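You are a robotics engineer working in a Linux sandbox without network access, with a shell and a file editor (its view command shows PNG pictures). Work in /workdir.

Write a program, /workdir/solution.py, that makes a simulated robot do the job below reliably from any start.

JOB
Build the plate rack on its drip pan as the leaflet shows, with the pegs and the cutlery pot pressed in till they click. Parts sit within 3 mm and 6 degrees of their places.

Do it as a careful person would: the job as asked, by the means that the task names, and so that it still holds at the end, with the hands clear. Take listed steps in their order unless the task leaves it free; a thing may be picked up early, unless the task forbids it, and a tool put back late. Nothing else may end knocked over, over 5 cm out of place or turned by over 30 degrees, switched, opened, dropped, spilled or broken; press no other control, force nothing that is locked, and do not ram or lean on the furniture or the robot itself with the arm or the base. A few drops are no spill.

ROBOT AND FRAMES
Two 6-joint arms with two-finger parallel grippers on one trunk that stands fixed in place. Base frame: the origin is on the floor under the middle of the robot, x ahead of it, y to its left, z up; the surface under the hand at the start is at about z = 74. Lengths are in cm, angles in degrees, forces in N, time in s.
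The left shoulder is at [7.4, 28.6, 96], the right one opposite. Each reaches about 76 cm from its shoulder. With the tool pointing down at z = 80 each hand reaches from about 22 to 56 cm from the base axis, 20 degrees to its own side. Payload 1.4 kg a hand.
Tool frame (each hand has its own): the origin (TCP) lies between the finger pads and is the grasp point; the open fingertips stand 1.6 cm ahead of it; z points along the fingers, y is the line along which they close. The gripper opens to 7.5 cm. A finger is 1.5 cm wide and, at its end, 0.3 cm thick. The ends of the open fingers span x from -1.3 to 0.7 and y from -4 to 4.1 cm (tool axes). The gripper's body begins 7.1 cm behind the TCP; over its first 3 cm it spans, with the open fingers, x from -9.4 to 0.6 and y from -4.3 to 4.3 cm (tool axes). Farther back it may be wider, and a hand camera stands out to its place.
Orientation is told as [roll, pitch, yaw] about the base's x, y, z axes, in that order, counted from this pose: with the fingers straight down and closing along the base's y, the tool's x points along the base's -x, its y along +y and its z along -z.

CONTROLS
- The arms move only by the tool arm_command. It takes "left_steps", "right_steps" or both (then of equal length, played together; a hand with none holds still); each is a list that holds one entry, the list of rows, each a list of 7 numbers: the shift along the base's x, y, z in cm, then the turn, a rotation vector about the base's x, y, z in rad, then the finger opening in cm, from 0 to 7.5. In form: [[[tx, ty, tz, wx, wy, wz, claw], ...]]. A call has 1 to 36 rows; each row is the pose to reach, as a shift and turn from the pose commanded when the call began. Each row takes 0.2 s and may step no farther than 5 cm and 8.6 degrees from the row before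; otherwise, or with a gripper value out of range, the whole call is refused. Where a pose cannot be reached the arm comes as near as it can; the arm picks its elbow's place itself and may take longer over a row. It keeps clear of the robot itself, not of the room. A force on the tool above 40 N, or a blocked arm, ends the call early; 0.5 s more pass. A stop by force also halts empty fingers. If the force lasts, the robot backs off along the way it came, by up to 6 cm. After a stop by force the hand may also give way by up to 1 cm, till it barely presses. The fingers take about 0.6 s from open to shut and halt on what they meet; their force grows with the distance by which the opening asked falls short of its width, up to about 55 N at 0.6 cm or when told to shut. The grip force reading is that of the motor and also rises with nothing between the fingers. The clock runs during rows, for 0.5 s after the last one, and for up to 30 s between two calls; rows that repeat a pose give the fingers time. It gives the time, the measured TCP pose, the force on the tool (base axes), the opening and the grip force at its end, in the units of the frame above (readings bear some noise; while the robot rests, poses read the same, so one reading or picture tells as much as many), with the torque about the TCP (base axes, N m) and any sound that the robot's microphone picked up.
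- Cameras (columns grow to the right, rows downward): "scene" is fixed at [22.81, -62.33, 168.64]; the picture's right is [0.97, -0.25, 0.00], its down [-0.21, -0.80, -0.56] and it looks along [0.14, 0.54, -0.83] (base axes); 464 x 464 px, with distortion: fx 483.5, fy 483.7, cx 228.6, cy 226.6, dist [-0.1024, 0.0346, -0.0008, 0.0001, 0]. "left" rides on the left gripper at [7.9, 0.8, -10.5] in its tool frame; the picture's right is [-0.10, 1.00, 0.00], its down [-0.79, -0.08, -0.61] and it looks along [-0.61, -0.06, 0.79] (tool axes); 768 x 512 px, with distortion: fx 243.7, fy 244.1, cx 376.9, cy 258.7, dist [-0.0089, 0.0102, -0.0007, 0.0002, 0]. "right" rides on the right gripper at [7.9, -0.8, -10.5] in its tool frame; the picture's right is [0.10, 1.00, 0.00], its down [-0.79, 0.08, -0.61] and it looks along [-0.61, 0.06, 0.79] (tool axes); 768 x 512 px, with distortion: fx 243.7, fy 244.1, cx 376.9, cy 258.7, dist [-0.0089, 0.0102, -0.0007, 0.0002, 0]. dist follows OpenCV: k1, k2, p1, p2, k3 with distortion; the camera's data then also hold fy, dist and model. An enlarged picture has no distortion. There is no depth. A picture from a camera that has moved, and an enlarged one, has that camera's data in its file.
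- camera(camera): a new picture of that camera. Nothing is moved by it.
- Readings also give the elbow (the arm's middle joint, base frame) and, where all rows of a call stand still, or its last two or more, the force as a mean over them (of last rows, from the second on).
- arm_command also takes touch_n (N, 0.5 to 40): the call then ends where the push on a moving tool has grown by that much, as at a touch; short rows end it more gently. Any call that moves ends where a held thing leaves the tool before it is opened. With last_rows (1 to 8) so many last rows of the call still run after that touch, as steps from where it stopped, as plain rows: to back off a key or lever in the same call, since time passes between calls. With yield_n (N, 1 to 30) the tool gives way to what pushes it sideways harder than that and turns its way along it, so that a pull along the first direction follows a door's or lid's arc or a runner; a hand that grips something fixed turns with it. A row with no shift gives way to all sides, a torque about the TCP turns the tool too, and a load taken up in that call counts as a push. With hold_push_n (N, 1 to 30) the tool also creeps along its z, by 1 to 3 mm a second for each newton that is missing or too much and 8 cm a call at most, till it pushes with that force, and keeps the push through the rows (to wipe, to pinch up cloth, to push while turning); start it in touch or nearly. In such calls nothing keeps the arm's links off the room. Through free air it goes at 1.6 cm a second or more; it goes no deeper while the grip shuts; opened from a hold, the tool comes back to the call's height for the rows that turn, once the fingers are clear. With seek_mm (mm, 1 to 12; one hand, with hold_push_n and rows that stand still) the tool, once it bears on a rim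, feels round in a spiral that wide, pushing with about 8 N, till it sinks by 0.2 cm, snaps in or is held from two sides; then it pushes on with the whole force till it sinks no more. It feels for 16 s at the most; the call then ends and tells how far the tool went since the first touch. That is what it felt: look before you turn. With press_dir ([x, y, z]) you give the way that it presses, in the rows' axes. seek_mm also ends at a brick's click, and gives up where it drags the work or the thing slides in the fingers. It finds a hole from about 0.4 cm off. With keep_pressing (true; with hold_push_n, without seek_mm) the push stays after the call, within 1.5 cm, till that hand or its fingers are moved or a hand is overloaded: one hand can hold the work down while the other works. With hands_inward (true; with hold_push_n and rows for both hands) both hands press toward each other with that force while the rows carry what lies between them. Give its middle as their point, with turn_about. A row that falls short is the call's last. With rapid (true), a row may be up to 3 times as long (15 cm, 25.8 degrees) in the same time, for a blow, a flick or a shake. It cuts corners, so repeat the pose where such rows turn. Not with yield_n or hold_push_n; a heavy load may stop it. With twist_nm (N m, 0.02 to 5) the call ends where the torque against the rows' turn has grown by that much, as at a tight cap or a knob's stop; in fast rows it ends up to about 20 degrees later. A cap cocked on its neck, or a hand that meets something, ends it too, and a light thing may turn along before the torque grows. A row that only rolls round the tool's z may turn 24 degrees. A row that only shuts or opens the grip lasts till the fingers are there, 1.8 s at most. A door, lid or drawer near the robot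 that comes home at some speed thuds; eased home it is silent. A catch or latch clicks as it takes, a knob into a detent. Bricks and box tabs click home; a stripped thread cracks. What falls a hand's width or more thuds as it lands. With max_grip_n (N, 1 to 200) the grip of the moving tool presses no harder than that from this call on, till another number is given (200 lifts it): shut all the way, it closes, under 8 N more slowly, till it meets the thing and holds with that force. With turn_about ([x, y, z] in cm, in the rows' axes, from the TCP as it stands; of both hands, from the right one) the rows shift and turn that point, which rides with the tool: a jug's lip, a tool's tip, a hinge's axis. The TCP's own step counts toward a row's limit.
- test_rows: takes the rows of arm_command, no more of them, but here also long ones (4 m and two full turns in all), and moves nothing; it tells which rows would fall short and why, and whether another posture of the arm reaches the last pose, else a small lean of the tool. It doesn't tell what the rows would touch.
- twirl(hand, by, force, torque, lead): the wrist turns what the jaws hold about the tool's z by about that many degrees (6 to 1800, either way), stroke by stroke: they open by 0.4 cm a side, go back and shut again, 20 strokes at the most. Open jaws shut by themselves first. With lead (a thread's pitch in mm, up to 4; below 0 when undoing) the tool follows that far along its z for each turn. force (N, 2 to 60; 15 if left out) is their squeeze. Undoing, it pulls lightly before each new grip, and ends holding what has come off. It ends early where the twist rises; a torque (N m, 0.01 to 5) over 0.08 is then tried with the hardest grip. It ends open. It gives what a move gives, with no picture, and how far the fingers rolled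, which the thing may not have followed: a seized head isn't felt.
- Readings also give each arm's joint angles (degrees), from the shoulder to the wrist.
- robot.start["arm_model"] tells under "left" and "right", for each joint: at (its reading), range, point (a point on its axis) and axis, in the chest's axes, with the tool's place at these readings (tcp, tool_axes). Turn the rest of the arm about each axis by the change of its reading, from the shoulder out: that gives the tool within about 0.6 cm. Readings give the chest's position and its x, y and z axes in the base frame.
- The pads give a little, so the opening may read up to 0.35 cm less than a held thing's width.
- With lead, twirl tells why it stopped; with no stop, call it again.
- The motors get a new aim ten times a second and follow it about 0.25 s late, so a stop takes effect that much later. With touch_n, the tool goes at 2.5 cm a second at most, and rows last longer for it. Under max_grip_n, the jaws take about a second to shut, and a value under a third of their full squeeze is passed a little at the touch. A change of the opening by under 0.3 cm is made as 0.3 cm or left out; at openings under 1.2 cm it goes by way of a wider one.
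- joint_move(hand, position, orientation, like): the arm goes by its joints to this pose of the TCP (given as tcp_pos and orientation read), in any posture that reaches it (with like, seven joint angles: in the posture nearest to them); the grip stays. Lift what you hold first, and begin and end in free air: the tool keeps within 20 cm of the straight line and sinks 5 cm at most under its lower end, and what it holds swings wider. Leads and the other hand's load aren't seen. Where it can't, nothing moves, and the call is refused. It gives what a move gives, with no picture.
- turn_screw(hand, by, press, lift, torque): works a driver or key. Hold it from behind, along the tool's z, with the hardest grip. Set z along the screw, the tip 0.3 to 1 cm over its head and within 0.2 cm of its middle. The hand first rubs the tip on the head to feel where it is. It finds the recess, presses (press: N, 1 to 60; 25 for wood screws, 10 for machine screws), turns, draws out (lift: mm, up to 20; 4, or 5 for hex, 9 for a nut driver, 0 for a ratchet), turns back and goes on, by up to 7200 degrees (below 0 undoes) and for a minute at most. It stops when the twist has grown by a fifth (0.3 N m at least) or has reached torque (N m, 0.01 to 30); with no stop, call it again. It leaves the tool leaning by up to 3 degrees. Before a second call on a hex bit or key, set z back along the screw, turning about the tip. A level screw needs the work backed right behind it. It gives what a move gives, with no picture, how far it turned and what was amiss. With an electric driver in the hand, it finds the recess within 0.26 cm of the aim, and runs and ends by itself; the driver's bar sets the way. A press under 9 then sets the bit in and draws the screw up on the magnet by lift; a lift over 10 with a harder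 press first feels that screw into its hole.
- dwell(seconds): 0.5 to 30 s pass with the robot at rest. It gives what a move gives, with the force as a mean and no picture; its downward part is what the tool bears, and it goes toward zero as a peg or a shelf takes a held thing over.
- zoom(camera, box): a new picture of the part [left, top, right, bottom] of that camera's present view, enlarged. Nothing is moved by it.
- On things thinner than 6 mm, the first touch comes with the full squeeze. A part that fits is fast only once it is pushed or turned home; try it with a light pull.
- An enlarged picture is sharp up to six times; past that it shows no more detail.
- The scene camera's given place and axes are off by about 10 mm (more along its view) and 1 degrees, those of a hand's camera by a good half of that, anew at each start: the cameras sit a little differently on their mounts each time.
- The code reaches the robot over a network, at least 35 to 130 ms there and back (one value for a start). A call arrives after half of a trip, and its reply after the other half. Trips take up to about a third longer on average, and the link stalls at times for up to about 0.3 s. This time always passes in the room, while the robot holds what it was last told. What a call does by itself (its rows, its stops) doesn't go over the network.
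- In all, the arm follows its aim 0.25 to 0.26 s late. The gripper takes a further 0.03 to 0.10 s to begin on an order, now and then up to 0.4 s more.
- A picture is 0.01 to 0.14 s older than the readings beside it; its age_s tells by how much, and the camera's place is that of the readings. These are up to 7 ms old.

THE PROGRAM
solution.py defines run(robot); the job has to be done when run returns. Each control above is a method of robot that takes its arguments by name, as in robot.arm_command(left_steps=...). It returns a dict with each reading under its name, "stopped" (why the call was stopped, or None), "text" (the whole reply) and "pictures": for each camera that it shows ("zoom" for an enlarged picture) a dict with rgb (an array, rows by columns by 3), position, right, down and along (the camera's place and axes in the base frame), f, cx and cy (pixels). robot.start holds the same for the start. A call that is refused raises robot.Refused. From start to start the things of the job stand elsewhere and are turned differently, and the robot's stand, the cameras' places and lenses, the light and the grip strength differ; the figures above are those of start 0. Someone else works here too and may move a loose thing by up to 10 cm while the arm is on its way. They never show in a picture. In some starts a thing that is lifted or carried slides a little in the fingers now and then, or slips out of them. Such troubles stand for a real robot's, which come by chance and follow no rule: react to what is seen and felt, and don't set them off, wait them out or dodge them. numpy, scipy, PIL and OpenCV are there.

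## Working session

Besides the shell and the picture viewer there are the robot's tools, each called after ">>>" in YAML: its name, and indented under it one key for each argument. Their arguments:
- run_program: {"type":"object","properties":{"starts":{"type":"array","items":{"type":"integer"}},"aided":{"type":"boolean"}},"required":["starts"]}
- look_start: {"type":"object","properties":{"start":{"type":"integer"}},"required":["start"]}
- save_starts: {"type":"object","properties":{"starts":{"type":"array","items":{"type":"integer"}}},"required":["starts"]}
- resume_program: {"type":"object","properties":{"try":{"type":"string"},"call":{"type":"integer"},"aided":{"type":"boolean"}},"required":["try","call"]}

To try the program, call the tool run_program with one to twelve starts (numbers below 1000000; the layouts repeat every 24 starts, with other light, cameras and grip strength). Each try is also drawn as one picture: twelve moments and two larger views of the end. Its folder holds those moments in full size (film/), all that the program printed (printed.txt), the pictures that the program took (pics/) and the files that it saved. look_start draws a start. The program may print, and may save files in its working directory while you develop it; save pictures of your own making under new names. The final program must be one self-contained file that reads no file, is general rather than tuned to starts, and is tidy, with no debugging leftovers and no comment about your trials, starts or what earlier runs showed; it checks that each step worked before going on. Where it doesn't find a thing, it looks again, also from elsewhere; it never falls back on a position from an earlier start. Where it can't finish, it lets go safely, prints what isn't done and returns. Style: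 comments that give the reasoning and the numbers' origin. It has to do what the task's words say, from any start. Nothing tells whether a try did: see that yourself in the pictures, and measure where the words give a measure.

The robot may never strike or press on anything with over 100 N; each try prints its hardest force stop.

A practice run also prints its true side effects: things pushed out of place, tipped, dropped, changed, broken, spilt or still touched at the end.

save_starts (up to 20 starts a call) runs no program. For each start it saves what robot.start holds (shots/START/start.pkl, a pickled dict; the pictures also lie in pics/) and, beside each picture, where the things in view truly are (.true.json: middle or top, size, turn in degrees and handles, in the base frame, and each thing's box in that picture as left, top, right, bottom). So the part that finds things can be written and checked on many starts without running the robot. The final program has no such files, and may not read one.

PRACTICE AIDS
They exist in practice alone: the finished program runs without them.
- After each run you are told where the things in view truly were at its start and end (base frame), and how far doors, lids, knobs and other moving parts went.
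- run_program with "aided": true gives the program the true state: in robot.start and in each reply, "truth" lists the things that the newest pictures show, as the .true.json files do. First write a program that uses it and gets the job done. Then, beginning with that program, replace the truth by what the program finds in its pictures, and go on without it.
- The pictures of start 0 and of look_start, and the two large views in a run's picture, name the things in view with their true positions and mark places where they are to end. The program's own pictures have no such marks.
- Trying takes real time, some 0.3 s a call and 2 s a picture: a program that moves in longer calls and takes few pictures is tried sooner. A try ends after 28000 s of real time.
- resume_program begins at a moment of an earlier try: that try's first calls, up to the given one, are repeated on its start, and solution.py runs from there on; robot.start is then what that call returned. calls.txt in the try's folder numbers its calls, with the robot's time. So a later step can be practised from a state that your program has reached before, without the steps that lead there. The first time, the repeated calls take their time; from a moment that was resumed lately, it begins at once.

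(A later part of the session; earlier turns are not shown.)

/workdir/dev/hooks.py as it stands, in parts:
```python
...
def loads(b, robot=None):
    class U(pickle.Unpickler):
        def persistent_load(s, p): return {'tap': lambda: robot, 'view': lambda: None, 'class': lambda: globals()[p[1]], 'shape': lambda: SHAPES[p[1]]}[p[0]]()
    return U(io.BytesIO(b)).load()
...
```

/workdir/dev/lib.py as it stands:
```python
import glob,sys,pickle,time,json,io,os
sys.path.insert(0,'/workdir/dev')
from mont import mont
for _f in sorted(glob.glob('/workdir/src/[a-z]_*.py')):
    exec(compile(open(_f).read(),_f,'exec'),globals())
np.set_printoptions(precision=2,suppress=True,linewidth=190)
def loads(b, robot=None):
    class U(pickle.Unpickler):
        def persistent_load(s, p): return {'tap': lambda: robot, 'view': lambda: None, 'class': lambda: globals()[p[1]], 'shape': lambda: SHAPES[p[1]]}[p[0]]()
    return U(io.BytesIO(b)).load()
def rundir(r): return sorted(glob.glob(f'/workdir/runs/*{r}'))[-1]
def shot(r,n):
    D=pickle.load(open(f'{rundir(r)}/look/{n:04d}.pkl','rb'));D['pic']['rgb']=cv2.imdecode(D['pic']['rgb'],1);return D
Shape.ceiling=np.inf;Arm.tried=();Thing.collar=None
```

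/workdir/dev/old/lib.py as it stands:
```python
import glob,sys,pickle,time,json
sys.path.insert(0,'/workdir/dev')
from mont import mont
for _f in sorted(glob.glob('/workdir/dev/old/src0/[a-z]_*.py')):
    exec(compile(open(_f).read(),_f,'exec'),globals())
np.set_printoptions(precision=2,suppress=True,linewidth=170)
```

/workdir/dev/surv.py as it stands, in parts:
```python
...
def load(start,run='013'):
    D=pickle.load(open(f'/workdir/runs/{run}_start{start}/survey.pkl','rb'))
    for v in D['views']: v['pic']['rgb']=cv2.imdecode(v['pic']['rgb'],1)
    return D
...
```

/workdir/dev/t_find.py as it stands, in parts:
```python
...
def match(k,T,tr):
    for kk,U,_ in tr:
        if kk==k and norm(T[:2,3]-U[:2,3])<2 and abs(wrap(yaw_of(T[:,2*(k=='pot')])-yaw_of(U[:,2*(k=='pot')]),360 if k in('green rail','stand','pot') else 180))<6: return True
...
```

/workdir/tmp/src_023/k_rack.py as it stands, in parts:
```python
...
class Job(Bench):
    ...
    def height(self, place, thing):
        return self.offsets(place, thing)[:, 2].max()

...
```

```bash
cd /workdir; dev/lg 023_start27 560 680 | head -150
```

```text
  [560] look l RK+75/75:0.04 gr+79/79:0.01 pl+76/69:0.02 pl+82/82:0.01 fo+46/46:0.01 st+63/63:0.02 sh*+55/45:0.08
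  [561] steer [-0.15  0.11  0.45] -> [-0.13 -0.08  0.01] F [0.4 0.7 0.5] play 0.14
  [562] look r RK+74/74:0.04 gr+76/74:0.01 pl+77/65:0.01 pl+78/72:0.01 fo+58/58:0.03 pa+78/84:0.02 st+53/62:0.02 sh*+64/57:0.01
  [563] look l RK+75/75:0.03 gr+80/81:0.02 pl+76/69:0.02 pl+82/82:0.01 fo+47/47:0.01 st+63/63:0.01 sh*+58/49:0.02
  [564] steer [-0.13 -0.11  0.  ] -> [0.08 0.03 0.03] F [-4.5 -1.2 -0.5] play -0.05
  [565] look r RK+74/76:0.03 gr+77/77:0.02 pl+77/67:0.01 pl+80/73:0.01 fo+57/57:0.03 pa+77/85:0.02 st+54/65:0.02 sh*+64/56:0.01
  [566] look l RK+75/76:0.03 gr+80/81:0.02 pl+77/69:0.03 pl+82/82:0.02 fo+45/45:0.02 st+63/63:0.01 sh*+58/49:0.02
  [567] steer [0.08 0.01 0.03] -> [0.1  0.04 0.02] F [0.8 0.7 0.1] play 0.05
  [568] look r RK+75/75:0.05 gr+77/76:0.02 pl+77/67:0.02 pl+80/71:0.02 fo+57/57:0.03 pa+77/84:0.01 st+58/66:0.01 sh*+64/56:0.01
  [569] look l RK+75/76:0.03 gr+80/82:0.03 pl+76/69:0.03 pl+82/82:0.02 fo+42/42:0.02 st+64/64:0.01 sh*+56/49:0.04
   line_up -> None [[0.11, 0.02, 1.66]] tilt 0.1 F [0.8 0.7 0.1] 
  [570] steer* [0.12 0.03 0.96] -> [ 0.01 -0.01  0.23] F [0.  0.5 1.7] play -0.14
  [571] steer* [ 0.01 -0.01  0.56] -> [-0.01 -0.02  0.33] F [-0.6  0.   4.8] play -0.02
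  [572] steer* [-0.01 -0.02  0.66] -> [ 0.   -0.01  0.37] F [-4.  -1.6  5.7] play 0.02
  [573] steer* [ 0.   -0.01  0.7 ] -> [-0.03 -0.02  0.52] F [-0.6  0.5 11.5] play -0.11
  [574] look r RK+73/75:0.15 gr+75/72:0.03 pl+79/68:0.01 pl+78/76:0.01 fo+59/59:0.01 pa+75/86:0.01 st+54/54:0.01 sh*+66/47:0.04
  [575] look l RK+74/73:0.05 gr+79/79:0.05 pl+76/69:0.05 pl+81/81:0.04 fo+35/35:0.02 st+65/65:0.04 sh*+51/31:0.01
   lower -> True [[0.02, 0.0, 0.41]] tilt 0.2 F [-0.6  0.5 11.5] 
  [576] push 7 miss [ 0.01 -0.    0.04  0.19 -0.4   0.05] F [ 0.9  0.3 10.3]
  [577] look r RK+74/75:0.05 gr+75/72:0.01 pl+79/68:0.01 pl+80/75:0.00 fo+59/59:0.01 pa+78/86:0.01 st+55/55:0.00 sh*+67/49:0.02
  [578] look l RK+74/73:0.05 gr+80/80:0.05 pl+76/69:0.05 pl+81/81:0.04 fo+40/40:0.03 st+65/64:0.03 sh*+53/31:0.01
  [579] STOP/SOUND None ['heard: snap']
  [579] push 13 miss [ 0.   -0.02 -0.29 -0.07 -0.15  0.18] F [1.9 0.7 7.7]
  [580] steer* [-0.   -0.01  0.09] -> [-0.01 -0.01  0.05] F [-2.4 -1.7 -0.3] play -0.05
  [580] push 0 miss [-0.01 -0.01  0.05  0.06 -0.3   0.14] F [-2.4 -1.7 -0.3]
   press -> True [[0.03, -0.01, 0.05]] tilt 0.3 F [-2.4 -1.7 -0.3] 
   fit -> None [[0.03, -0.01, 0.05]] tilt 0.3 F  cpu 6
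[582] t732 fetch short peg in hole 2 of the front rail
[582] t732 choose short peg in hole 2 of the front rail
   choose -> (right short peg [0.  0.  5.9]z[-0.04  0.25 -0.97])  
[582] t732 pick right short peg [0.  0.  5.9]z[-0.04  0.25 -0.97]
  [585] look r RK+73/70:0.09 gr+85/85:0.03 pl+77/72:0.02 pl+80/70:0.01 fo+60/60:0.04 fo+67/67:0.04 pa+60/66:0.03 st+73/71:0.03 po+70/44:0.02 sh+65/57:0.03
  [587] look r RK+80/78:0.07 gr+80/69:0.02 pa+81/81:0.00 st+68/65:0.02 sh+55/39:0.01
  [588] steer [-0.09 -0.03  0.32] -> [-0.02 -0.06  0.16] F [-0.1  0.1  0.4] play 0.14
  [589] steer [-0.02 -0.06  0.16] -> [-0.   -0.05 -0.03] F [-2.5 -0.1  0.6] play -0.06
  [592] look r RK+72/78:0.12 gr+84/85:0.03 fo+53/53:0.04 pa+71/77:0.02 st+68/65:0.04 sh*+67/55:0.05
   pick -> None inhand [-0.03  0.11 -0.04  0.27 -0.94  0.25] w 1.53 
   fetch -> short peg  
[592] t747 fit short peg in hole 2 of the front rail short peg
  [594] look r RK+70/71:0.07 gr+64/79:0.01 pl+74/68:0.01 pl+77/75:0.04 fo+57/57:0.04 fo+80/80:0.00 pa+71/72:0.03 st+65/66:0.05 sh*+68/65:0.15
[594] t750 post_witness short peg in hole 2 of the front rail short peg
   post_witness -> left [31.1 12.9 89.9]z[ 0.51 -0.56 -0.65] 
  [596] look l RK+79/74:0.16 gr+84/85:0.04 pl+80/65:0.01 pl+77/67:0.01 st+65/64:0.02 sh*+56/43:0.18
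  [598] look r RK+75/75:0.05 gr+76/82:0.03 pl+75/69:0.01 pl+79/74:0.01 fo+64/64:0.00 fo+82/82:0.01 pa+81/85:0.02 st+54/64:0.04 sh*+66/56:0.05
  [599] look l RK+78/73:0.04 gr+83/83:0.03 pl+78/63:0.02 pl+76/66:0.02 st+64/63:0.03 sh*+57/44:0.04
  [600] steer [0.01 0.05 0.22] -> [ 0.    0.08 -0.04] F [-3.  -2.2 -0.6] play -0.00
  [601] look r RK+76/76:0.04 gr+77/82:0.01 pl+75/70:0.01 pl+80/73:0.01 fo+67/67:0.01 fo+81/81:0.00 pa+82/86:0.02 st+55/65:0.02 sh*+66/56:0.02
  [602] look l RK+78/72:0.03 gr+82/82:0.03 pl+77/61:0.02 pl+76/67:0.03 st+63/62:0.03 sh*+57/48:0.02
   line_up -> None [[-0.02, 0.1, 1.59]] tilt 0.2 F [-3.  -2.2 -0.6] 
  [603] steer* [-0.01  0.08  0.89] -> [-0.01  0.01  0.1 ] F [-0.6  0.8  2.9] play 0.03
  [604] steer* [-0.01  0.01  0.43] -> [-0.03 -0.    0.27] F [-0.9  0.   5. ] play -0.05
  [605] steer* [-0.03 -0.    0.6 ] -> [-0.02 -0.    0.36] F [-0.8  0.3  5.8] play -0.10
  [606] steer* [-0.02 -0.    0.69] -> [-0.05 -0.02  0.53] F [ 0.6 -0.7 10.2] play -0.01
  [607] look r RK+75/75:0.14 gr+75/72:0.02 pl+76/68:0.02 pl+78/69:0.01 fo+64/64:0.01 pa+83/85:0.01 st+56/67:0.02 sh*+66/47:0.05
  [608] look l RK+77/69:0.06 gr+80/75:0.06 pl+75/60:0.05 pl+79/66:0.04 st+63/61:0.06 sh*+56/36:0.07
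   lower -> True [[0.03, 0.02, 0.42]] tilt 0.1 F [ 0.6 -0.7 10.2] 
  [609] push 7 miss [ 0.    0.1   0.01 -0.07 -0.25 -0.09] F [-3.1 -2.2  8.1]
  [610] look r RK+75/75:0.10 gr+75/70:0.02 pl+76/66:0.02 pl+78/73:0.01 fo+66/66:0.00 pa+82/85:0.01 st+54/65:0.02 sh*+65/45:0.00
  [611] look l RK+77/70:0.05 gr+80/76:0.05 pl+76/61:0.04 pl+79/66:0.04 st+64/62:0.05 sh*+55/35:0.07
  [612] push 13 miss [ 0.05  0.07 -0.25 -0.12 -0.2  -0.26] F [0.1 1.  9.1]
  [613] look r RK+75/76:0.09 gr+75/72:0.02 pl+75/65:0.02 pl+79/75:0.00 fo+67/67:0.01 pa+82/86:0.01 st+55/64:0.02 sh*+66/47:0.01
  [614] look l RK+77/69:0.04 gr+80/74:0.04 pl+77/61:0.04 pl+80/67:0.03 st+63/61:0.05 sh*+56/34:0.01
  [615] push 18 miss [ 0.04  0.04 -0.22 -0.26 -0.07 -0.29] F [-0.8  0.1 15.7]
  [616] look r RK+76/78:0.11 gr+77/83:0.02 pl+76/63:0.01 pl+80/77:0.01 fo+72/72:0.01 pa+82/86:0.02 st+55/66:0.03 sh*+63/42:0.00
  [617] look l RK+77/70:0.05 gr+80/78:0.04 pl+76/61:0.04 pl+79/66:0.03 st+63/61:0.05 sh*+60/40:0.04
  [618] push 22 miss [-0.14 -0.09 -0.21 -0.49 -0.01 -0.27] F [ 0.8  1.1 24.3]
  [619] look r RK+76/78:0.34 gr+76/83:0.04 pl+76/65:0.01 pl+81/77:0.00 fo+66/66:0.01 pa+82/85:0.02 st+55/66:0.03 sh*+65/45:0.01
  [620] look l RK+77/68:0.05 gr+79/74:0.05 pl+76/61:0.04 pl+79/66:0.03 st+63/61:0.05 sh*+60/38:0.04
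  [621] push 26 miss [-0.1  -0.03 -0.11 -0.46 -0.01 -0.23] F [-0.1  2.3 26.3]
  [622] look r RK+77/79:0.30 gr+77/84:0.03 pl+77/65:0.01 pl+82/78:0.01 fo+69/69:0.01 pa+83/86:0.01 st+55/66:0.02 sh*+65/45:0.02
  [623] look l RK+78/68:0.06 gr+79/74:0.05 pl+76/62:0.04 pl+79/66:0.03 st+64/62:0.05 sh*+60/39:0.03
  [624] push 30 miss [-0.13 -0.08 -0.4  -0.78  0.22 -0.27] F [-1.5  0.6 27.7]
  [625] look r RK+75/78:0.67 gr+75/81:0.05 pl+76/65:0.03 pl+81/76:0.02 fo+69/69:0.02 pa+81/85:0.02 st+56/66:0.03 sh*+66/48:0.02
  [626] look l RK+78/68:0.06 gr+80/75:0.05 pl+76/62:0.04 pl+79/65:0.03 st+62/60:0.05 sh*+60/38:0.03
  [627] push 34 miss [-0.01  0.01 -0.19 -0.47 -0.15 -0.19] F [ 0.3  2.2 34.6]
  [628] look r RK+75/77:0.39 gr+76/82:0.04 pl+76/66:0.00 pl+80/75:0.02 fo+69/69:0.01 pa+81/85:0.02 st+54/64:0.03 sh*+62/62:0.01
  [629] look l RK+78/69:0.06 gr+80/79:0.05 pl+76/62:0.04 pl+79/65:0.03 st+62/60:0.06 sh*+60/38:0.07
  [630] steer* [ 0.02  0.05 -0.  ] -> [0.19 0.22 0.48] F [ 1.7  2.1 10.2] play 0.12
  [630] push 0 miss [ 0.19  0.22  0.48  0.17 -0.79 -0.24] F [ 1.7  2.1 10.2]
   press -> False [[0.29, 0.24, 0.48]] tilt 0.8 F [ 1.7  2.1 10.2] cpu 5
  [631] push 7 miss [ 0.24  0.21  0.04  0.2  -0.7  -0.23] F [ 0.4  2.2 10.4]
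  [632] look r RK+75/76:0.48 gr+76/79:0.04 pl+76/67:0.05 pl+79/72:0.01 fo+65/65:0.01 pa+82/85:0.01 st+57/66:0.03 sh*+66/47:0.04
  [633] look l RK+78/69:0.04 gr+80/75:0.04 pl+77/62:0.03 pl+79/65:0.03 st+63/61:0.05 sh*+60/39:0.03
  [634] push 13 miss [ 0.09  0.04 -0.02 -0.23 -0.12 -0.47] F [ 1.5  2.  16.9]
  [635] look r RK+75/76:0.10 gr+77/84:0.02 pl+76/66:0.01 pl+80/73:0.01 fo+66/66:0.01 pa+82/85:0.02 st+55/66:0.03 sh*+66/47:0.01
  [636] look l RK+77/68:0.05 gr+79/73:0.04 pl+77/61:0.04 pl+80/66:0.03 st+63/61:0.06 sh*+59/38:0.03
  [637] push 18 miss [ 0.03  0.03  0.02 -0.1  -0.27 -0.28] F [-2.3  1.1 19.8]
  [638] look r RK+75/76:0.06 gr+76/83:0.03 pl+76/65:0.02 pl+81/74:0.01 fo+67/67:0.00 pa+82/85:0.02 st+55/65:0.03 sh*+65/45:0.01
  [639] look l RK+77/66:0.05 gr+78/71:0.04 pl+76/60:0.04 pl+79/66:0.03 st+62/60:0.06 sh*+60/40:0.03
  [640] push 22 miss [-0.07 -0.11 -0.11 -0.38 -0.15 -0.46] F [-1.9  0.8 23. ]
  [641] look r RK+75/76:0.22 gr+77/84:0.03 pl+76/66:0.02 pl+81/77:0.01 fo+64/64:0.01 pa+81/85:0.02 st+56/66:0.03 sh*+66/47:0.01
  [642] look l RK+77/68:0.05 gr+79/72:0.05 pl+76/62:0.04 pl+79/66:0.03 st+62/60:0.06 sh*+58/37:0.03
  [643] push 26 miss [-0.06 -0.07 -0.24 -0.5   0.07 -0.35] F [ 0.3  1.7 27.6]
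  [644] look r RK+75/76:0.36 gr+77/83:0.05 pl+77/67:0.01 pl+81/78:0.02 fo+72/72:0.01 pa+81/85:0.03 st+57/66:0.04 sh*+67/48:0.01
  [645] look l RK+77/68:0.06 gr+78/72:0.05 pl+76/62:0.05 pl+79/65:0.03 st+61/59:0.06 sh*+59/39:0.02
  [646] push 30 miss [-0.07 -0.09 -0.27 -0.75 -0.03 -0.35] F [-2.1  0.9 29.3]
  [647] look r RK+74/75:0.50 gr+77/83:0.05 pl+77/66:0.01 pl+81/78:0.02 fo+71/71:0.01 pa+82/85:0.03 st+56/66:0.04 sh*+69/53:0.01
  [648] look l RK+77/68:0.06 gr+79/72:0.05 pl+76/62:0.05 pl+79/66:0.04 st+61/60:0.07 sh*+60/39:0.02
  [649] push 34 miss [-0.03  0.05 -0.14 -0.38 -0.33 -0.18] F [ 0.7  2.2 36.5]
  [650] look r RK+73/73:0.33 gr+76/83:0.04 pl+75/59:0.01 pl+81/79:0.02 fo+70/70:0.01 pa+81/84:0.03 st+55/64:0.04 sh*+67/67:0.01
  [651] look l RK+77/70:0.07 gr+80/78:0.06 pl+76/63:0.05 pl+79/65:0.04 st+61/59:0.07 sh*+58/37:0.07
  [652] steer* [ 0.02  0.05 -0.  ] -> [0.12 0.23 0.37] F [1.4 1.  9.2] play 0.14
  [652] push 0 miss [ 0.12  0.23  0.37  0.25 -0.72 -0.31] F [1.4 1.  9.2]
   press -> False [[0.2, 0.26, 0.35]] tilt 0.8 F [1.4 1.  9.2] 
  [653] push 7 miss [ 0.23  0.12  0.06  0.35 -0.89 -0.25] F [ 2.7  1.  11. ]
  [654] look r RK+73/72:0.41 gr+76/83:0.03 pl+75/59:0.04 pl+81/78:0.02 fo+63/63:0.04 pa+80/84:0.03 st+55/65:0.05 sh*+67/50:0.03
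  [655] look l RK+77/68:0.04 gr+79/74:0.04 pl+77/61:0.04 pl+79/66:0.03 st+61/59:0.06 sh*+59/38:0.04
  [656] push 13 miss [ 0.13 -0.06  0.03 -0.12 -0.6  -0.46] F [ 1.9  0.6 17.2]
  [657] look r RK+73/73:0.12 gr+77/84:0.02 pl+76/60:0.02 pl+79/79:0.02 fo+65/65:0.01 pa+81/85:0.03 st+56/65:0.04 sh*+67/49:0.01
  [658] look l RK+77/67:0.05 gr+78/70:0.04 pl+76/62:0.05 pl+78/65:0.04 st+61/59:0.07 sh*+59/38:0.02
  [659] push 18 miss [ 0.09 -0.17 -0.04 -0.48 -0.4  -0.37] F [ 0.5  0.1 22.5]
  [660] look r RK+72/71:0.04 gr+76/83:0.04 pl+75/60:0.02 pl+80/78:0.03 fo+70/70:0.01 pa+80/84:0.02 st+56/65:0.04 sh*+67/49:0.01
  [661] look l RK+77/67:0.06 gr+78/71:0.05 pl+76/60:0.05 pl+79/65:0.04 st+61/59:0.07 sh*+62/42:0.02
  [662] push 22 miss [ 0.04 -0.13 -0.07 -0.83 -0.2  -0.35] F [ 1.3  1.2 25.5]
  [663] look r RK+73/72:0.14 gr+76/84:0.04 pl+76/64:0.02 pl+79/74:0.02 fo+70/70:0.01 pa+80/84:0.02 st+57/66:0.03 sh*+66/47:0.01
  [664] look l RK+77/68:0.06 gr+79/70:0.05 pl+75/61:0.05 pl+78/64:0.04 st+61/59:0.07 sh*+58/38:0.03
  [665] push 26 miss [-0.02 -0.16 -0.16 -0.82 -0.35 -0.25] F [ 2.1  1.8 26.7]
  [666] look r RK+73/72:0.29 gr+77/83:0.05 pl+75/61:0.01 pl+80/74:0.02 fo+70/70:0.01 pa+80/84:0.02 st+57/66:0.03 sh*+67/48:0.01
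  [667] look l RK+77/68:0.06 gr+79/72:0.06 pl+76/62:0.06 pl+78/64:0.05 st+61/59:0.07 sh*+59/38:0.02
  [668] push 30 miss [ 0.01 -0.14 -0.29 -0.96 -0.27 -0.35] F [ 1.6  1.4 30.3]
  [669] look r RK+73/72:0.46 gr+77/83:0.05 pl+76/62:0.02 pl+80/74:0.02 fo+69/69:0.04 pa+80/84:0.02 st+57/66:0.04 sh*+63/41:0.01
  [670] look l RK+77/67:0.07 gr+77/68:0.06 pl+75/61:0.06 pl+79/68:0.05 st+60/58:0.08 sh*+59/38:0.01
  [671] push 34 miss [ 0.09 -0.1  -0.35 -0.88 -0.37 -0.3 ] F [ 0.6  1.6 33.7]
  [672] look r RK+72/72:0.24 gr+75/83:0.04 pl+75/61:0.02 pl+78/77:0.02 fo+71/71:0.00 pa+80/83:0.03 st+54/63:0.04 sh*+73/53:0.04
  [673] look l RK+78/71:0.07 gr+80/76:0.06 pl+76/62:0.06 pl+80/69:0.05 st+61/59:0.08 sh*+58/58:0.02
  [674] steer* [ 0.11 -0.09 -0.  ] -> [0.16 0.04 0.29] F [-0.9 -0.3  8.6] play 0.14
  [674] push 0 miss [ 0.16  0.04  0.29  0.01 -0.83 -0.28] F [-0.9 -0.3  8.6]
   press -> False [[0.17, 0.17, -0.03]] tilt 0.8 F [-0.9 -0.3  8.6] 
  [675] push 7 miss [ 0.12  0.24  0.05  0.13 -0.53 -0.43] F [-0.3  0.  10.3]
  [676] look r RK+73/72:0.32 gr+76/84:0.03 pl+76/62:0.04 pl+81/74:0.03 fo+66/66:0.02 pa+80/84:0.03 st+56/65:0.04 sh*+73/53:0.05
  [677] look l RK+77/69:0.05 gr+79/76:0.04 pl+76/61:0.05 pl+79/68:0.05 st+60/58:0.07 sh*+53/0:0.03
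  [678] push 13 miss [ 0.05  0.16  0.11  0.16 -0.28 -0.49] F [-3.   0.7 11.8]
  [679] look r RK+73/73:0.19 gr+76/84:0.04 pl+75/62:0.03 pl+81/76:0.02 fo+67/67:0.01 pa+80/84:0.03 st+55/65:0.04 sh*+73/51:0.02
  [680] look l RK+77/70:0.05 gr+80/76:0.05 pl+76/61:0.05 pl+80/69:0.05 st+61/59:0.07 sh*+55/3:0.00
```

```bash
cd /workdir; python - <<'E'
import pickle
C=pickle.load(open('runs/023_start27/calls.pkl','rb'))
for n in (579,612,613,614,615):
    c=C[n-1];print(n,c[0],c[2]['text'][:900].replace('\n',' | '));print()
E
grep -n "SOUND" runs/023_start27/log.txt | cut -c1-150 | tail -30
```

```text
579 arm_command t: 727.5 | left_tcp_pos: [36.98, 12.72, 92.35] | left_orientation: [-3.1, -40.1, -46.8] | left_ft_force: [-1.0, 0.9, 0.3] | left_torque: [0.03, -0.01, 0.06] | left_grip_width: 7.5 | left_gripper_force: 0.1 | left_joint angles: [23.0, -2.7, 0.0, 126.3, 19.8, 72.1, -18.9] | left_elbow: [6.7, 29.7, 122.41] | right_tcp_pos: [48.74, -4.59, 83.94] | right_orientation: [-0.9, -21.9, 34.0] | right_ft_force: [1.9, 0.7, 7.7] | right_torque: [0.14, -0.1, 0.0] | right_grip_width: 1.56 | right_gripper_force: 56.5 | right_joint angles: [30.9, 44.7, 0.0, 74.9, 38.4, 89.8, -2.9] | right_elbow: [23.7, -19.4, 114.81] | right joints allow a turn about the tool's z of: [120.0, -110.0] | chest position: [0.0, 0.01, 95.99] | chest axes: [[1.0, 0.0, 0.0001], [0.0, 1.0, 0.0], [-0.0001, 0.0, 1.0]] | heard: snap

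612 arm_command t: 769.6 | left_tcp_pos: [30.34, 12.5, 89.46] | left_orientation: [-3.6, -47.9, -43.4] | left_ft_force: [0.3, 0.0, 0.3] | left_torque: [0.0, 0.01, 0.04] | left_grip_width: 7.5 | left_gripper_force: 0.1 | left_joint angles: [29.4, -19.0, 0.0, 151.2, 1.3, 76.1, -9.6] | left_elbow: [0.3, 33.2, 121.0] | right_tcp_pos: [43.96, -5.47, 84.19] | right_orientation: [-0.4, -12.2, 33.3] | right_ft_force: [0.1, 1.0, 9.1] | right_torque: [0.07, -0.01, 0.0] | right_grip_width: 1.53 | right_gripper_force: 57.0 | right_joint angles: [33.0, 43.2, 0.0, 75.8, 48.8, 90.4, -0.2] | right_elbow: [22.8, -19.09, 115.21] | right joints allow a turn about the tool's z of: [120.0, -120.0] | chest position: [0.0, 0.01, 95.99] | chest axes: [[1.0, 0.0, 0.0001], [0.0, 1.0, 0.0], [-0.0001, 0.0, 1.0]]

613 zoom 1.78 times; it has an f, cx and cy of its own

614 zoom 3.55 times; it has an f, cx and cy of its own

615 arm_command t: 771.8 | left_tcp_pos: [30.34, 12.5, 89.46] | left_orientation: [-3.6, -47.9, -43.4] | left_ft_force: [1.1, -0.2, 0.5] | left_torque: [-0.04, 0.03, -0.02] | left_grip_width: 7.5 | left_gripper_force: 0.1 | left_joint angles: [29.4, -19.0, 0.0, 151.2, 1.3, 76.1, -9.6] | left_elbow: [0.3, 33.2, 121.0] | right_tcp_pos: [43.94, -5.53, 83.92] | right_orientation: [-0.5, -12.1, 33.3] | right_ft_force: [-0.8, 0.1, 15.7] | right_torque: [0.15, -0.1, 0.05] | right_grip_width: 1.53 | right_gripper_force: 57.2 | right_joint angles: [33.1, 43.4, 0.0, 76.2, 48.4, 90.5, -0.3] | right_elbow: [22.89, -18.99, 115.21] | right joints allow a turn about the tool's z of: [120.0, -120.0] | chest position: [-0.01, 0.01, 95.99] | chest axes: [[1.0, 0.0, 0.0003], [0.0, 1.0, 0.0], [-0.0003, 0.0, 1.0]]

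238:  [232] STOP/SOUND None ['heard: snap']
310:  [294] STOP/SOUND None ['heard: snap']
359:  [338] STOP/SOUND None ['heard: snap']
404:  [378] STOP/SOUND None ['heard: snap']
455:  [424] STOP/SOUND None ['heard: snap']
518:  [479] STOP/SOUND None ['heard: snap']
552:  [508] STOP/SOUND None ['heard: snap']
591:  [542] STOP/SOUND None ['heard: snap']
633:  [579] STOP/SOUND None ['heard: snap']
979:  [896] STOP/SOUND None ['heard: snap']
1043:  [960] STOP/SOUND None ['heard: snap']
```

```bash
cd /workdir; dev/lg 023_start32 540 640 | grep -v "look" | head -70; grep -n "SOUND" runs/023_start32/log.txt | cut -c1-150 | tail -30
```

```text
[541] t713 fetch short peg in hole 2 of the front rail
[541] t713 choose short peg in hole 2 of the front rail
   choose -> (right short peg [0.  0.  5.9]z[-0.09  0.54 -0.84])  
[541] t713 pick right short peg [0.  0.  5.9]z[-0.09  0.54 -0.84]
  [547] steer [-0.31 -0.04  0.05] -> [-0.09 -0.04  0.02] F [-2.8 -1.4  2.1] play 0.14
   pick -> None inhand [ 0.    0.    0.05  0.26 -0.48  0.02] w 1.52 
   fetch -> short peg  
[550] t726 fit short peg in hole 2 of the front rail short peg
[552] t732 post_witness short peg in hole 2 of the front rail short peg
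   post_witness -> left [25.7 17.9 91.8]z[ 0.66 -0.1  -0.75] 
  [558] steer [ 0.11 -0.04  0.34] -> [ 0.01 -0.06 -0.25] F [ 2.3  1.5 -1. ] play -0.14
  [561] steer [ 0.02 -0.11 -0.34] -> [ 0.03 -0.08 -0.2 ] F [2.8 2.2 0.3] play -0.07
  [564] steer [ 0.04 -0.09 -0.24] -> [-0.03  0.05 -0.1 ] F [ 2.4  2.6 -0.9] play 0.10
   line_up -> None [[0.01, 0.06, 1.55]] tilt 0.2 F [ 2.4  2.6 -0.9] 
  [567] steer* [-0.01  0.04  0.85] -> [-0.06  0.05  0.34] F [1.1 1.  0.7] play 0.10
  [568] steer* [-0.06  0.05  0.67] -> [-0.04  0.06  0.44] F [-3.6 -3.2  2.4] play 0.14
  [569] steer* [-0.04  0.06  0.77] -> [-0.05  0.04  0.53] F [0.5 1.  3.1] play 0.03
   lower -> True [[0.03, 0.03, 0.72]] tilt 0.3 F [0.5 1.  3.1] 
  [572] push 7 miss [-0.01  0.02 -0.06 -0.06  0.06  0.22] F [0.8 1.1 3.7]
  [575] push 13 miss [-0.09 -0.02 -0.18  0.26 -0.06  0.16] F [ 2.1  3.1 10.7]
  [578] STOP/SOUND None ['heard: snap']
  [578] push 18 miss [-0.2  -0.2  -0.5  -0.32  0.6   0.11] F [ 1.1  1.6 12.7]
  [579] steer* [-0.24 -0.17 -0.04] -> [-0.14 -0.13  0.09] F [2.5 2.8 1.2] play -0.04
  [579] push 0 miss [-0.14 -0.13  0.09 -0.02  0.26 -0.01] F [2.5 2.8 1.2]
   press -> True [[-0.17, -0.13, 0.09]] tilt 0.3 F [2.5 2.8 1.2] 
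   fit -> None [[-0.17, -0.13, 0.09]] tilt 0.3 F  cpu 9
[581] t764 fetch short peg in hole 3 of the front rail
[581] t764 choose short peg in hole 3 of the front rail
   choose -> (right short peg [0.  0.  5.9]z[-0.14  0.4  -0.91])  
[581] t764 pick right short peg [0.  0.  5.9]z[-0.14  0.4  -0.91]
  [587] steer [-0.07 -0.11  0.26] -> [-0.08 -0.02  0.09] F [ 0.5 -0.4  1. ] play -0.14
   pick -> None inhand [ 0.02 -0.02  0.08  0.16  0.2   0.31] w 1.52 
   fetch -> short peg  
[590] t777 fit short peg in hole 3 of the front rail short peg
[592] t780 post_witness short peg in hole 3 of the front rail short peg
   post_witness -> left [33.8 17.4 89.5]z[ 0.54 -0.39 -0.75] 
  [598] steer [0.05 0.02 0.05] -> [-0.17 -0.16 -0.3 ] F [4.8 3.9 0.4] play -0.14
  [601] steer [-0.19 -0.17 -0.4 ] -> [-0.13 -0.09 -0.12] F [ 3.1  4.  -0.3] play 0.04
  [604] steer [-0.11 -0.08 -0.15] -> [-0.01  0.02 -0.03] F [3.6 3.7 0.4] play 0.09
   line_up -> None [[0.02, 0.02, 1.6]] tilt 0.1 F [3.6 3.7 0.4] 
  [607] steer* [0.   0.01 0.9 ] -> [0.09 0.1  0.35] F [-4.4 -4.8 -0.3] play 0.08
  [608] steer* [0.09 0.1  0.68] -> [0.09 0.11 0.65] F [2.6 3.4 6.8] play 0.04
   lower -> False [[0.16, 0.17, 1.12]] tilt 0.5 F [2.6 3.4 6.8] 
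  [611] steer [ 0.    0.   -0.53] -> [0.13 0.16 0.22] F [-1.8 -1.3 -1. ] play 0.07
   back_off -> None [[0.32, 0.35, 1.87]] tilt 0.8 F [-1.8 -1.3 -1. ] 
  [614] steer [0.24 0.24 0.15] -> [-0.05 -0.08 -0.15] F [ 2.7  3.8 -0.3] play -0.00
  [617] steer [-0.06 -0.07 -0.2 ] -> [-0.03 -0.04 -0.12] F [ 0.2  0.1 -1.6] play -0.05
   line_up -> None [[-0.05, -0.06, 1.51]] tilt 0.2 F [ 0.2  0.1 -1.6] 
  [620] steer* [-0.03 -0.05  0.81] -> [0.05 0.04 0.44] F [0.3 0.6 1.8] play -0.05
  [621] steer* [0.05 0.04 0.77] -> [0.03 0.02 0.58] F [2.2 1.6 4.1] play -0.09
   lower -> True [[0.08, 0.08, 1.07]] tilt 0.2 F [2.2 1.6 4.1] 
  [624] push 7 miss [ 0.02 -0.03 -0.09 -0.2   0.02 -0.09] F [-1.5 -1.9  0.5]
  [627] push 13 miss [-0.04 -0.09 -0.38 -0.27  0.27 -0.04] F [-2.4 -1.8  3.3]
  [630] push 18 miss [-0.06 -0.12 -0.42 -0.36  0.52 -0.17] F [2.7 1.1 8.5]
  [633] push 22 miss [-0.08 -0.18 -0.29 -0.4   0.32 -0.29] F [-0.9 -1.5 16.4]
  [636] push 26 miss [-0.19 -0.21 -0.25 -0.18  0.3  -0.06] F [ 2.1  1.6 22.7]
  [639] push 30 miss [-0.12 -0.13 -0.38 -0.44  0.54 -0.44] F [ 0.5 -2.  24.8]
216:  [208] STOP/SOUND None ['heard: snap']
266:  [253] STOP/SOUND None ['heard: snap']
304:  [286] STOP/SOUND None ['heard: snap']
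346:  [323] STOP/SOUND None ['heard: snap']
392:  [364] STOP/SOUND None ['heard: snap']
436:  [403] STOP/SOUND None ['heard: snap']
498:  [457] STOP/SOUND None ['heard: snap']
544:  [498] STOP/SOUND None ['heard: snap']
589:  [538] STOP/SOUND None ['heard: snap']
634:  [578] STOP/SOUND None ['heard: snap']
982:  [901] STOP/SOUND None ['heard: snap']
```

```bash
cd /workdir; cat dev/pegerr.py; cat dev/dbg.py; grep -c "press -> False" runs/02[23]*/log.txt
```

```text
import sys;sys.path.insert(0,'/workdir/dev')
from dbg import *
r=sys.argv[1];a,b=map(int,sys.argv[2:4])
for f in sorted(glob.glob(rundir(r)+'/look/*.pkl')):
    n=int(f[-8:-4])
    if not a<=n<=b: continue
    D=pickle.load(open(f,'rb'));job=loads(D['post']);T=D['truth']
    held=[t for t in job.world.things if t.holder and 'peg' in t.kind]
    if not held: continue
    p=held[0];H=PEG_HEIGHT[p.kind];c=apply(p.pose,(0,0,(H-TENON)/2))
    place=next(q for q in job.places if not q.thing);g=job.goal(place);rail=place.bases[0].thing
    tp=[t for t in T if t['name']==p.kind];tr=[t for t in T if t['name']==rail.kind]
    if not tp or not tr: continue
    tp=min(tp,key=lambda t:norm(t['centre']-c));tr=min(tr,key=lambda t:norm(t['centre']-rail.frame[:3,3]))
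    yaw=tr['yaw']+(180 if abs(wrap(tr['yaw']-yaw_of(rail.frame[:,0])))>90 else 0)
    lt=(np.array(tp['centre'])-tr['centre'])@yawed(yaw)+[0,0,.89];le=apply(inv(rail.frame),c);h=apply(inv(rail.frame),g[:3,3])
    view=unit((p.pose[:3,3]-p.holder.eye[:3,3])*[1,1,0])@rail.frame[:3,:3];V=np.array([view,np.cross(UP,view),UP])
    print(n,'true',V@(lt-h),'tilt',tp['tilt'],'| est',V@(le-h),'axis',np.degrees(V@rail.frame[:3,:3].T@p.pose[:3,2])[:2],'| err',V@(le-lt),'load',round(norm(p.holder.load),1),'inhand',inv(p.frame)[:3,3],round(math.degrees(math.acos(-inv(p.frame)[2,2])),1))
from lib import *
def draw(world,view,things=None):
    im=view.rgb.copy()
    for t in things or world.things:
        rows=world.outline(view,t)(t.pose)
        for p in view.project(apply(t.pose,rows[:,:3])): cv2.circle(im,tuple(int(x) for x in np.round(p*4)),3,(255,0,0) if t.holder else (0,0,255),-1,cv2.LINE_AA,2)
    return im
def truth_things(truth):
    out=[];pegs=[]
    for t in truth:
        n=t['name'];c=np.array(t['centre']);k={'drip pan':'pan','rack foot':'foot'}.get(n,n)
        if 'peg' in k: pegs.append((k,c,t['yaw']));continue
        h={'pan':.7,'foot':1.85}.get(k,.9)
        out.append((k,pose(c-[0,0,h],yawed(t['yaw']+(90 if k=='foot' else 0))),t['tilt']))
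    L=np.array([c for k,c,_ in pegs if k=='long peg'])
    if len(L)==8:
        u=np.linalg.svd(L[:,:2]-L[:,:2].mean(0))[2][0];u=u*-np.sign(u[1]);R=yawed(yaw_of(u))
        out.append(('stand',pose(np.r_[L[:,:2].mean(0),74]-R@[0,9.375,0],R),0))
    return out
def deg(s): return s*[1,1,1,57.3,57.3,57.3]
runs/022_start24/log.txt:0
runs/022_start26/log.txt:0
runs/022_start28/log.txt:1
runs/022_start29/log.txt:1
runs/022_start30/log.txt:0
runs/022_start34/log.txt:1
runs/023_start25/log.txt:0
runs/023_start27/log.txt:12
runs/023_start28/log.txt:0
runs/023_start29/log.txt:0
runs/023_start30/log.txt:0
runs/023_start31/log.txt:0
runs/023_start32/log.txt:10
runs/023_start33/log.txt:0
runs/023_start34/log.txt:0
runs/023_start35/log.txt:0
runs/023_start48/log.txt:0
runs/023_start50/log.txt:1
```

```bash
cd /workdir; cat > tmp/hts.py <<'E'
import sys;sys.path.insert(0,'/workdir/dev')
from dbg import *
import re
for run in sys.argv[1:]:
    L=open(rundir(run)+'/log.txt').read().split('\n');out=None
    for i,l in enumerate(L):
        m=re.match(r'\[(\d+)\] t\d+ fit (.*peg in.*|pot in.*)',l)
        if m:
            if out: print(out)
            out=f'{run} {m[1]} {m[2][:5]}:';k=0
        if out is None: continue
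        if 'lower ->' in l: out+=' L'+l.split('[[')[1].split(']]')[0].split(',')[2]
        if 'snap' in l: out+=' SNAP'
        m=re.match(r'\s+\[(\d+)\] push (\d+) miss.*F \[\s*\S+\s+\S+\s+(\S+?)\s*\]',l)
        if m and m[2]!='0':
            k+=1
            if k>16: continue
            n=int(m[1]);out+=f' p{m[2]}({float(m[3]):.0f})'
            for nn in (n+2,n+1):
                f=rundir(run)+f'/look/{nn:04d}.pkl'
                if os.path.exists(f) and 'snap' not in L[i-1]:
                    job=loads(pickle.load(open(f,'rb'))['post']);p=[t for t in job.world.things if t.holder]
                    if p:
                        place=next(q for q in job.places if not q.thing);out+=f'{job.height(place,p[0]):.2f}'
                    break
        if 'press ->' in l and k<16: out+=' ='+l.split('[[')[1].split(']]')[0].split(',')[2]
    print(out)
E
python tmp/hts.py 023_start27 023_start32 023_start25 023_start29 023_start30 023_start31 023_start34 023_start48 023_start50
```

```text
023_start27 212 long : L 0.47 p7(7)0.44 SNAP p13(11) = 0.06
023_start27 243 long : L 1.02 p7(7)1.02 = 1.13 L 0.75 p7(5)0.54 p13(8)0.36 SNAP p18(11) = 0.0
023_start27 306 long : L 0.47 p7(10)0.41 SNAP p13(9) = 0.03
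023_start27 350 long : L 0.64 p7(6)0.56 p13(10)0.48 SNAP p18(10) = 0.07
023_start27 391 long : L 0.5 p7(8)0.44 SNAP p13(11) = 0.03
023_start27 437 long : L 1.17 L 0.48 p7(10)0.46 p13(11)0.39 SNAP p18(12) = 0.02
023_start27 491 long : L 0.29 SNAP p7(8) = 0.14
023_start27 520 long : L 0.51 p7(8)0.47 p13(12)0.40 SNAP p18(14) = 0.04
023_start27 553 short: L 0.41 p7(10)0.41 SNAP p13(8) = 0.05
023_start27 592 short: L 0.42 p7(8)0.44 p13(9)0.13 p18(16)0.01 p22(24)0.01 p26(26)0.01 p30(28)0.01 p34(35)-0.01 = 0.48 p7(10)0.01 p13(17)0.01 p18(20)0.01 p22(23)-0.00 p26(28)-0.01 p30(29)-0.02 p34(36)-0.02 = 0.35 p7(11)0.01 p13(17)-0.01
023_start27 862 short: L 0.56 p7(6)0.55 p13(12)0.47 SNAP p18(12) = 0.17
023_start27 921 pot i: L 0.11 p7(6)0.12 p13(13)0.10 p18(17)0.09 SNAP p22(20) = 0.19
023_start32 184 long : L 1.09 p7(5)0.91 p13(11)0.51 SNAP p18(13) = -0.05
023_start32 220 long : L 0.51 p7(10)0.42 SNAP p13(9) = 0.05
023_start32 266 long : L 0.44 p7(9)0.45 SNAP p13(12) = -0.01
023_start32 297 long : L 0.51 p7(9)0.46 p13(13)0.37 SNAP p18(14) = 0.16
023_start32 334 long : L 1.03 p7(4)0.59 p13(9)0.39 SNAP p18(15) = 0.05
023_start32 377 long : L 0.54 p7(5)0.54 p13(11)0.43 SNAP p18(11) = 0.05
023_start32 415 long : L 1.15 L 0.61 p7(4)0.55 p13(9)0.45 SNAP p18(14) = 0.1
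023_start32 469 long : L 0.54 p7(8)0.49 p13(12)0.41 SNAP p18(14) = 0.04
023_start32 510 short: L 0.69 p7(8)0.49 SNAP p13(9) = -0.01
023_start32 550 short: L 0.72 p7(4)0.61 p13(11)0.47 SNAP p18(13) = 0.09
023_start32 590 short: L 1.12 L 1.07 p7(0)0.91 p13(3)0.54 p18(8)0.16 p22(16)0.03 p26(23)0.02 p30(25)0.02 p34(28)0.03 = 0.51 p7(3)0.05 p13(9)0.04 p18(16)0.03 p22(19)0.03 p26(23)0.03 p30(26)0.03 p34(29)0.03 = 0.43 p7(7)0.04 p13(9)0.04
023_start32 868 pot i: L 0.13 p7(10)0.14 p13(10)0.14 p18(16)0.11 SNAP p22(20) = 0.08
023_start25 169 long : L 0.52 p7(7)0.49 p13(12)0.40 SNAP p18(10) = -0.02
023_start25 212 long : L 0.44 p7(8)0.44 SNAP p13(8) = 0.04
023_start25 253 long : L 0.44 p7(9)0.46 p13(9)0.18 SNAP p18(12) = 0.01
023_start25 301 long : L 1.01 p7(6)1.00 p13(6)0.50 SNAP p18(12) = -0.01
023_start25 333 long : L 0.5 p7(8)0.51 p13(9)0.35 SNAP p18(12) = 0.05
023_start25 368 long : L 0.46 p7(8)0.48 SNAP p13(8) = 0.08
023_start25 403 long : L 0.44 p7(8)0.42 SNAP p13(7) = 0.05
023_start25 438 long : L 0.4 p7(5)0.44 p13(13)0.39 SNAP p18(10) = 0.06
023_start25 476 short: L 0.44 p7(8)0.50 SNAP p13(8) = 0.1
023_start25 508 short: L 0.5 p7(6)0.50 p13(11)0.41 SNAP p18(12) = 0.05
023_start25 546 short: L 0.44 p7(9)0.46 p13(13)0.48 SNAP p18(14) = 0.13
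023_start25 592 pot i: L 0.09 p7(10)0.08 p13(15)0.07 SNAP p18(19) = -0.02
023_start29 176 long : L 0.56 p7(7)0.51 p13(13)0.45 SNAP p18(10) = 0.01
023_start29 210 long : L 1.15 L 0.47 p7(8)0.39 SNAP p13(13) = -0.02
023_start29 260 long : L 1.0 p7(3)0.67 p13(8)0.42 SNAP p18(13) = -0.03
023_start29 299 long : L 0.42 p7(10)0.41 SNAP p13(9) = -0.02
023_start29 331 long : L 0.49 p7(6)0.49 p13(9)0.38 SNAP p18(14) = 0.05
023_start29 365 long : L 0.48 p7(10)0.45 SNAP p13(8) = 0.04
023_start29 402 long : L 0.44 p7(11)0.43 SNAP p13(8) = -0.0
023_start29 434 long : L 0.5 p7(9)0.51 p13(12)0.43 SNAP p18(12) = 0.01
023_start29 468 short: L 0.67 p7(2)0.56 p13(11)0.43 SNAP p18(10) = 0.05
023_start29 502 short: L 0.43 p7(8)0.45 p13(9)0.40 SNAP p18(11) = 0.06
023_start29 543 short: L 0.52 p7(9)0.49 p13(11)0.41 SNAP p18(12) = 0.01
023_start29 577 pot i: L 0.1 p7(9)0.11 p13(12)0.09 p18(17)0.07 p22(19)0.07 p26(18)0.08 SNAP p30(26) = 0.16
023_start30 252 long : L 1.06 p7(6)0.59 SNAP p13(10) = -0.07
023_start30 281 long : L 0.63 p7(10)0.47 SNAP p13(9) = -0.0
023_start30 314 long : L 1.18 L 1.07 p7(2)0.85 p13(8)0.52 SNAP p18(12) = -0.03
023_start30 361 long : L 0.5 p7(8)0.44 SNAP p13(10) = 0.0
023_start30 393 long : L 0.63 p7(7)0.51 SNAP p13(12) = 0.02
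023_start30 432 long : L 0.52 p7(8)0.46 SNAP p13(10) = 0.0
023_start30 464 long : L 0.47 p7(8)0.47 SNAP p13(8) = 0.03
023_start30 500 long : L 0.36 p7(9)0.34 SNAP p13(9) = -0.05
023_start30 533 short: L 1.05 p7(4)0.78 p13(10)0.45 SNAP p18(13) = 0.03
023_start30 579 short: L 0.46 p7(6)0.50 p13(9)0.42 SNAP p18(10) = 0.07
023_start30 620 short: L 0.53 p7(9)0.45 p13(9)0.28 SNAP p18(14) = 0.02
023_start30 671 pot i: L 0.1 p7(7)0.10 p13(12)0.09 p18(15)0.08 p22(18)0.07 SNAP p26(22) = 0.11
023_start31 199 long : L 0.85 p7(6)0.57 p13(10)0.43 SNAP p18(13) = 0.02
023_start31 243 long : L 0.76 p7(4)0.51 SNAP p13(9) = -0.03
023_start31 280 long : L 0.49 p7(12)0.41 SNAP p13(14) = 0.03
023_start31 313 long : L 1.15 L 0.42 p7(9)0.42 SNAP p13(13) = 0.0
023_start31 368 long : L 0.42 p7(10)0.41 SNAP p13(10) = -0.03
023_start31 400 long : L 1.06 p7(3)0.72 p13(10)0.36 SNAP p18(12) = -0.02
023_start31 446 long : L 1.02 p7(6)0.55 p13(10)0.11 SNAP p18(17) = -0.12
023_start31 478 long : L 0.41 p7(7)0.44 SNAP p13(12) = 0.03
023_start31 516 short: L 0.42 p7(8)0.39 SNAP p13(8) = 0.02
023_start31 548 short: L 1.16 L 0.44 p7(9)0.44 SNAP p13(8) = 0.05
023_start31 605 short: L 0.43 p7(8)0.43 p13(9)0.24 SNAP p18(16) = 0.02
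023_start31 652 pot i: L 1.09 p7(0)0.48 p13(10)0.13 p18(16)0.11 SNAP p22(19) = -0.04
023_start34 311 long : L 0.56 p7(7)0.51 p13(10)0.42 SNAP p18(14) = 0.13
023_start34 352 long : L 0.41 p7(6)0.42 p13(11)0.40 SNAP p18(13) = 0.04
023_start34 394 long : L 0.47 p7(11)0.47 SNAP p13(6) = 0.13
023_start34 432 long : L 0.44 p7(6)0.46 p13(9)0.11 SNAP p18(18) = -0.05
023_start34 466 long : L 0.42 p7(10)0.43 SNAP p13(10) = 0.03
023_start34 497 long : L 0.26 SNAP p7(8) = 0.11
023_start34 527 long : L 0.41 p7(8)0.41 p13(11)0.39 SNAP p18(11) = 0.08
023_start34 570 long : L 0.45 p7(11)0.44 p13(9)0.19 SNAP p18(20) = -0.04
023_start34 604 short: L 0.46 p7(11)0.45 SNAP p13(8) = 0.05
023_start34 634 short: L 1.0 p7(3)0.63 p13(10)0.46 SNAP p18(9) = 0.01
023_start34 667 short: L 0.47 p7(11)0.42 SNAP p13(10) = 0.07
023_start34 700 pot i: L 0.1 p7(4)0.10 p13(8)0.07 p18(15)0.05 p22(17)0.05 p26(17)0.05 SNAP p30(28) = 0.09
023_start48 272 long : L 0.53 p7(10)0.47 SNAP p13(9) = 0.05
023_start48 305 long : L 0.46 p7(12)0.42 SNAP p13(12) = 0.06
023_start48 337 long : L 0.47 p7(8)0.49 p13(10)0.25 SNAP p18(12) = -0.0
023_start48 381 long : L 0.43 p7(9)0.44 SNAP p13(9) = 0.03
023_start48 413 long : L 0.41 p7(8)0.36 p13(9)0.01 SNAP p18(16) = -0.08
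023_start48 454 long : L 0.5 p7(9)0.51 SNAP p13(8) = 0.06
023_start48 485 long : L 0.56 p7(8)0.51 p13(12)0.37 SNAP p18(13) = 0.0
023_start48 518 long : L 0.89 p7(8)0.90 SNAP p13(9) = 0.44
023_start48 551 short: L 0.38 p7(10)0.37 SNAP p13(10) = 0.04
023_start48 583 short: L 0.46 p7(7)0.49 p13(11)0.41 SNAP p18(12) = 0.03
023_start48 616 short: L 0.49 p7(7)0.46 p13(11)0.37 SNAP p18(10) = 0.01
023_start48 649 pot i: L 1.0 p7(3)0.11 p13(16)0.04 SNAP p18(22) = 0.03
023_start50 333 long : L 0.5 p7(6)0.49 p13(9)0.19 SNAP p18(16) = -0.04
023_start50 368 long : L 1.03 p7(8)0.56 SNAP p13(8) = 0.04
023_start50 398 long : L 0.46 p7(10)0.37 SNAP p13(8) = 0.0
023_start50 436 long : L 0.52 p7(8)0.49 p13(10)0.40 SNAP p18(14) = 0.07
023_start50 479 long : L 0.48 p7(6)0.45 SNAP p13(8) = -0.01
023_start50 517 long : L 0.48 p7(10)0.42 SNAP p13(9) = 0.05
023_start50 549 long : L 0.48 p7(9)0.45 SNAP p13(8) = 0.01
023_start50 589 long : L 0.38 p7(9)0.40 SNAP p13(8) = 0.03
023_start50 624 short: L 1.12 L 1.05 p7(-0)1.03 = 1.01 L 1.16 L 1.16 L 1.15 L 0.56 p7(0)0.54 p13(8)0.49 p18(12)0.41 SNAP p22(12) = -0.04
023_start50 724 short: L 0.47 p7(10)0.45 p13(11)0.37 SNAP p18(13) = 0.01
023_start50 762 short: L 0.62 p7(5)0.53 p13(9)0.42 SNAP p18(11) = 0.03
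```

```bash
cd /workdir; ls runs/023_start50 runs/023_start50/film | head -40; cat runs/023_start50/printed.txt | cut -c1-250 | head -30; grep -n "fetch pot" runs/023_start50/log.txt
```

```text
runs/023_start50:
calls.pkl
calls.txt
film
film.png
log.txt
look
pics
printed.txt
snap
solution.py

runs/023_start50/film:
00_0s.png
01_49s.png
02_128s.png
03_185s.png
04_293s.png
05_452s.png
06_695s.png
07_906s.png
08_1118s.png
09_1307s.png
10_1610s.png
11_1923s.png
right foot: the left arm stopped: stopped in row 5 (left hand): the held thing left the tool; the commanded pose is now the measured one
right foot: the foot did not show where expected
pot in hole 4 of the front rail: the right arm stopped: stopped in row 7 (right hand): the held thing left the tool; the commanded pose is now the measured one
pot in hole 4 of the front rail: no hand can bring a pot to its place
pot in hole 4 of the front rail: no hand can bring a pot to its place
pot in hole 4 of the front rail: no hand can bring a pot to its place
pot in hole 4 of the front rail: no hand can bring a pot to its place
pot in hole 4 of the front rail: no hand can bring a pot to its place
pot in hole 4 of the front rail: no hand can bring a pot to its place
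Not done: pot in hole 4 of the front rail
end 1435 calls 1923 s 59 min
859:[787] t1009 fetch pot in hole 4 of the front rail
934:[905] t1183 fetch pot in hole 4 of the front rail
998:[1011] t1331 fetch pot in hole 4 of the front rail
1062:[1117] t1481 fetch pot in hole 4 of the front rail
1126:[1223] t1630 fetch pot in hole 4 of the front rail
1190:[1329] t1777 fetch pot in hole 4 of the front rail
1254:[1435] t1923 fetch pot in hole 4 of the front rail
```

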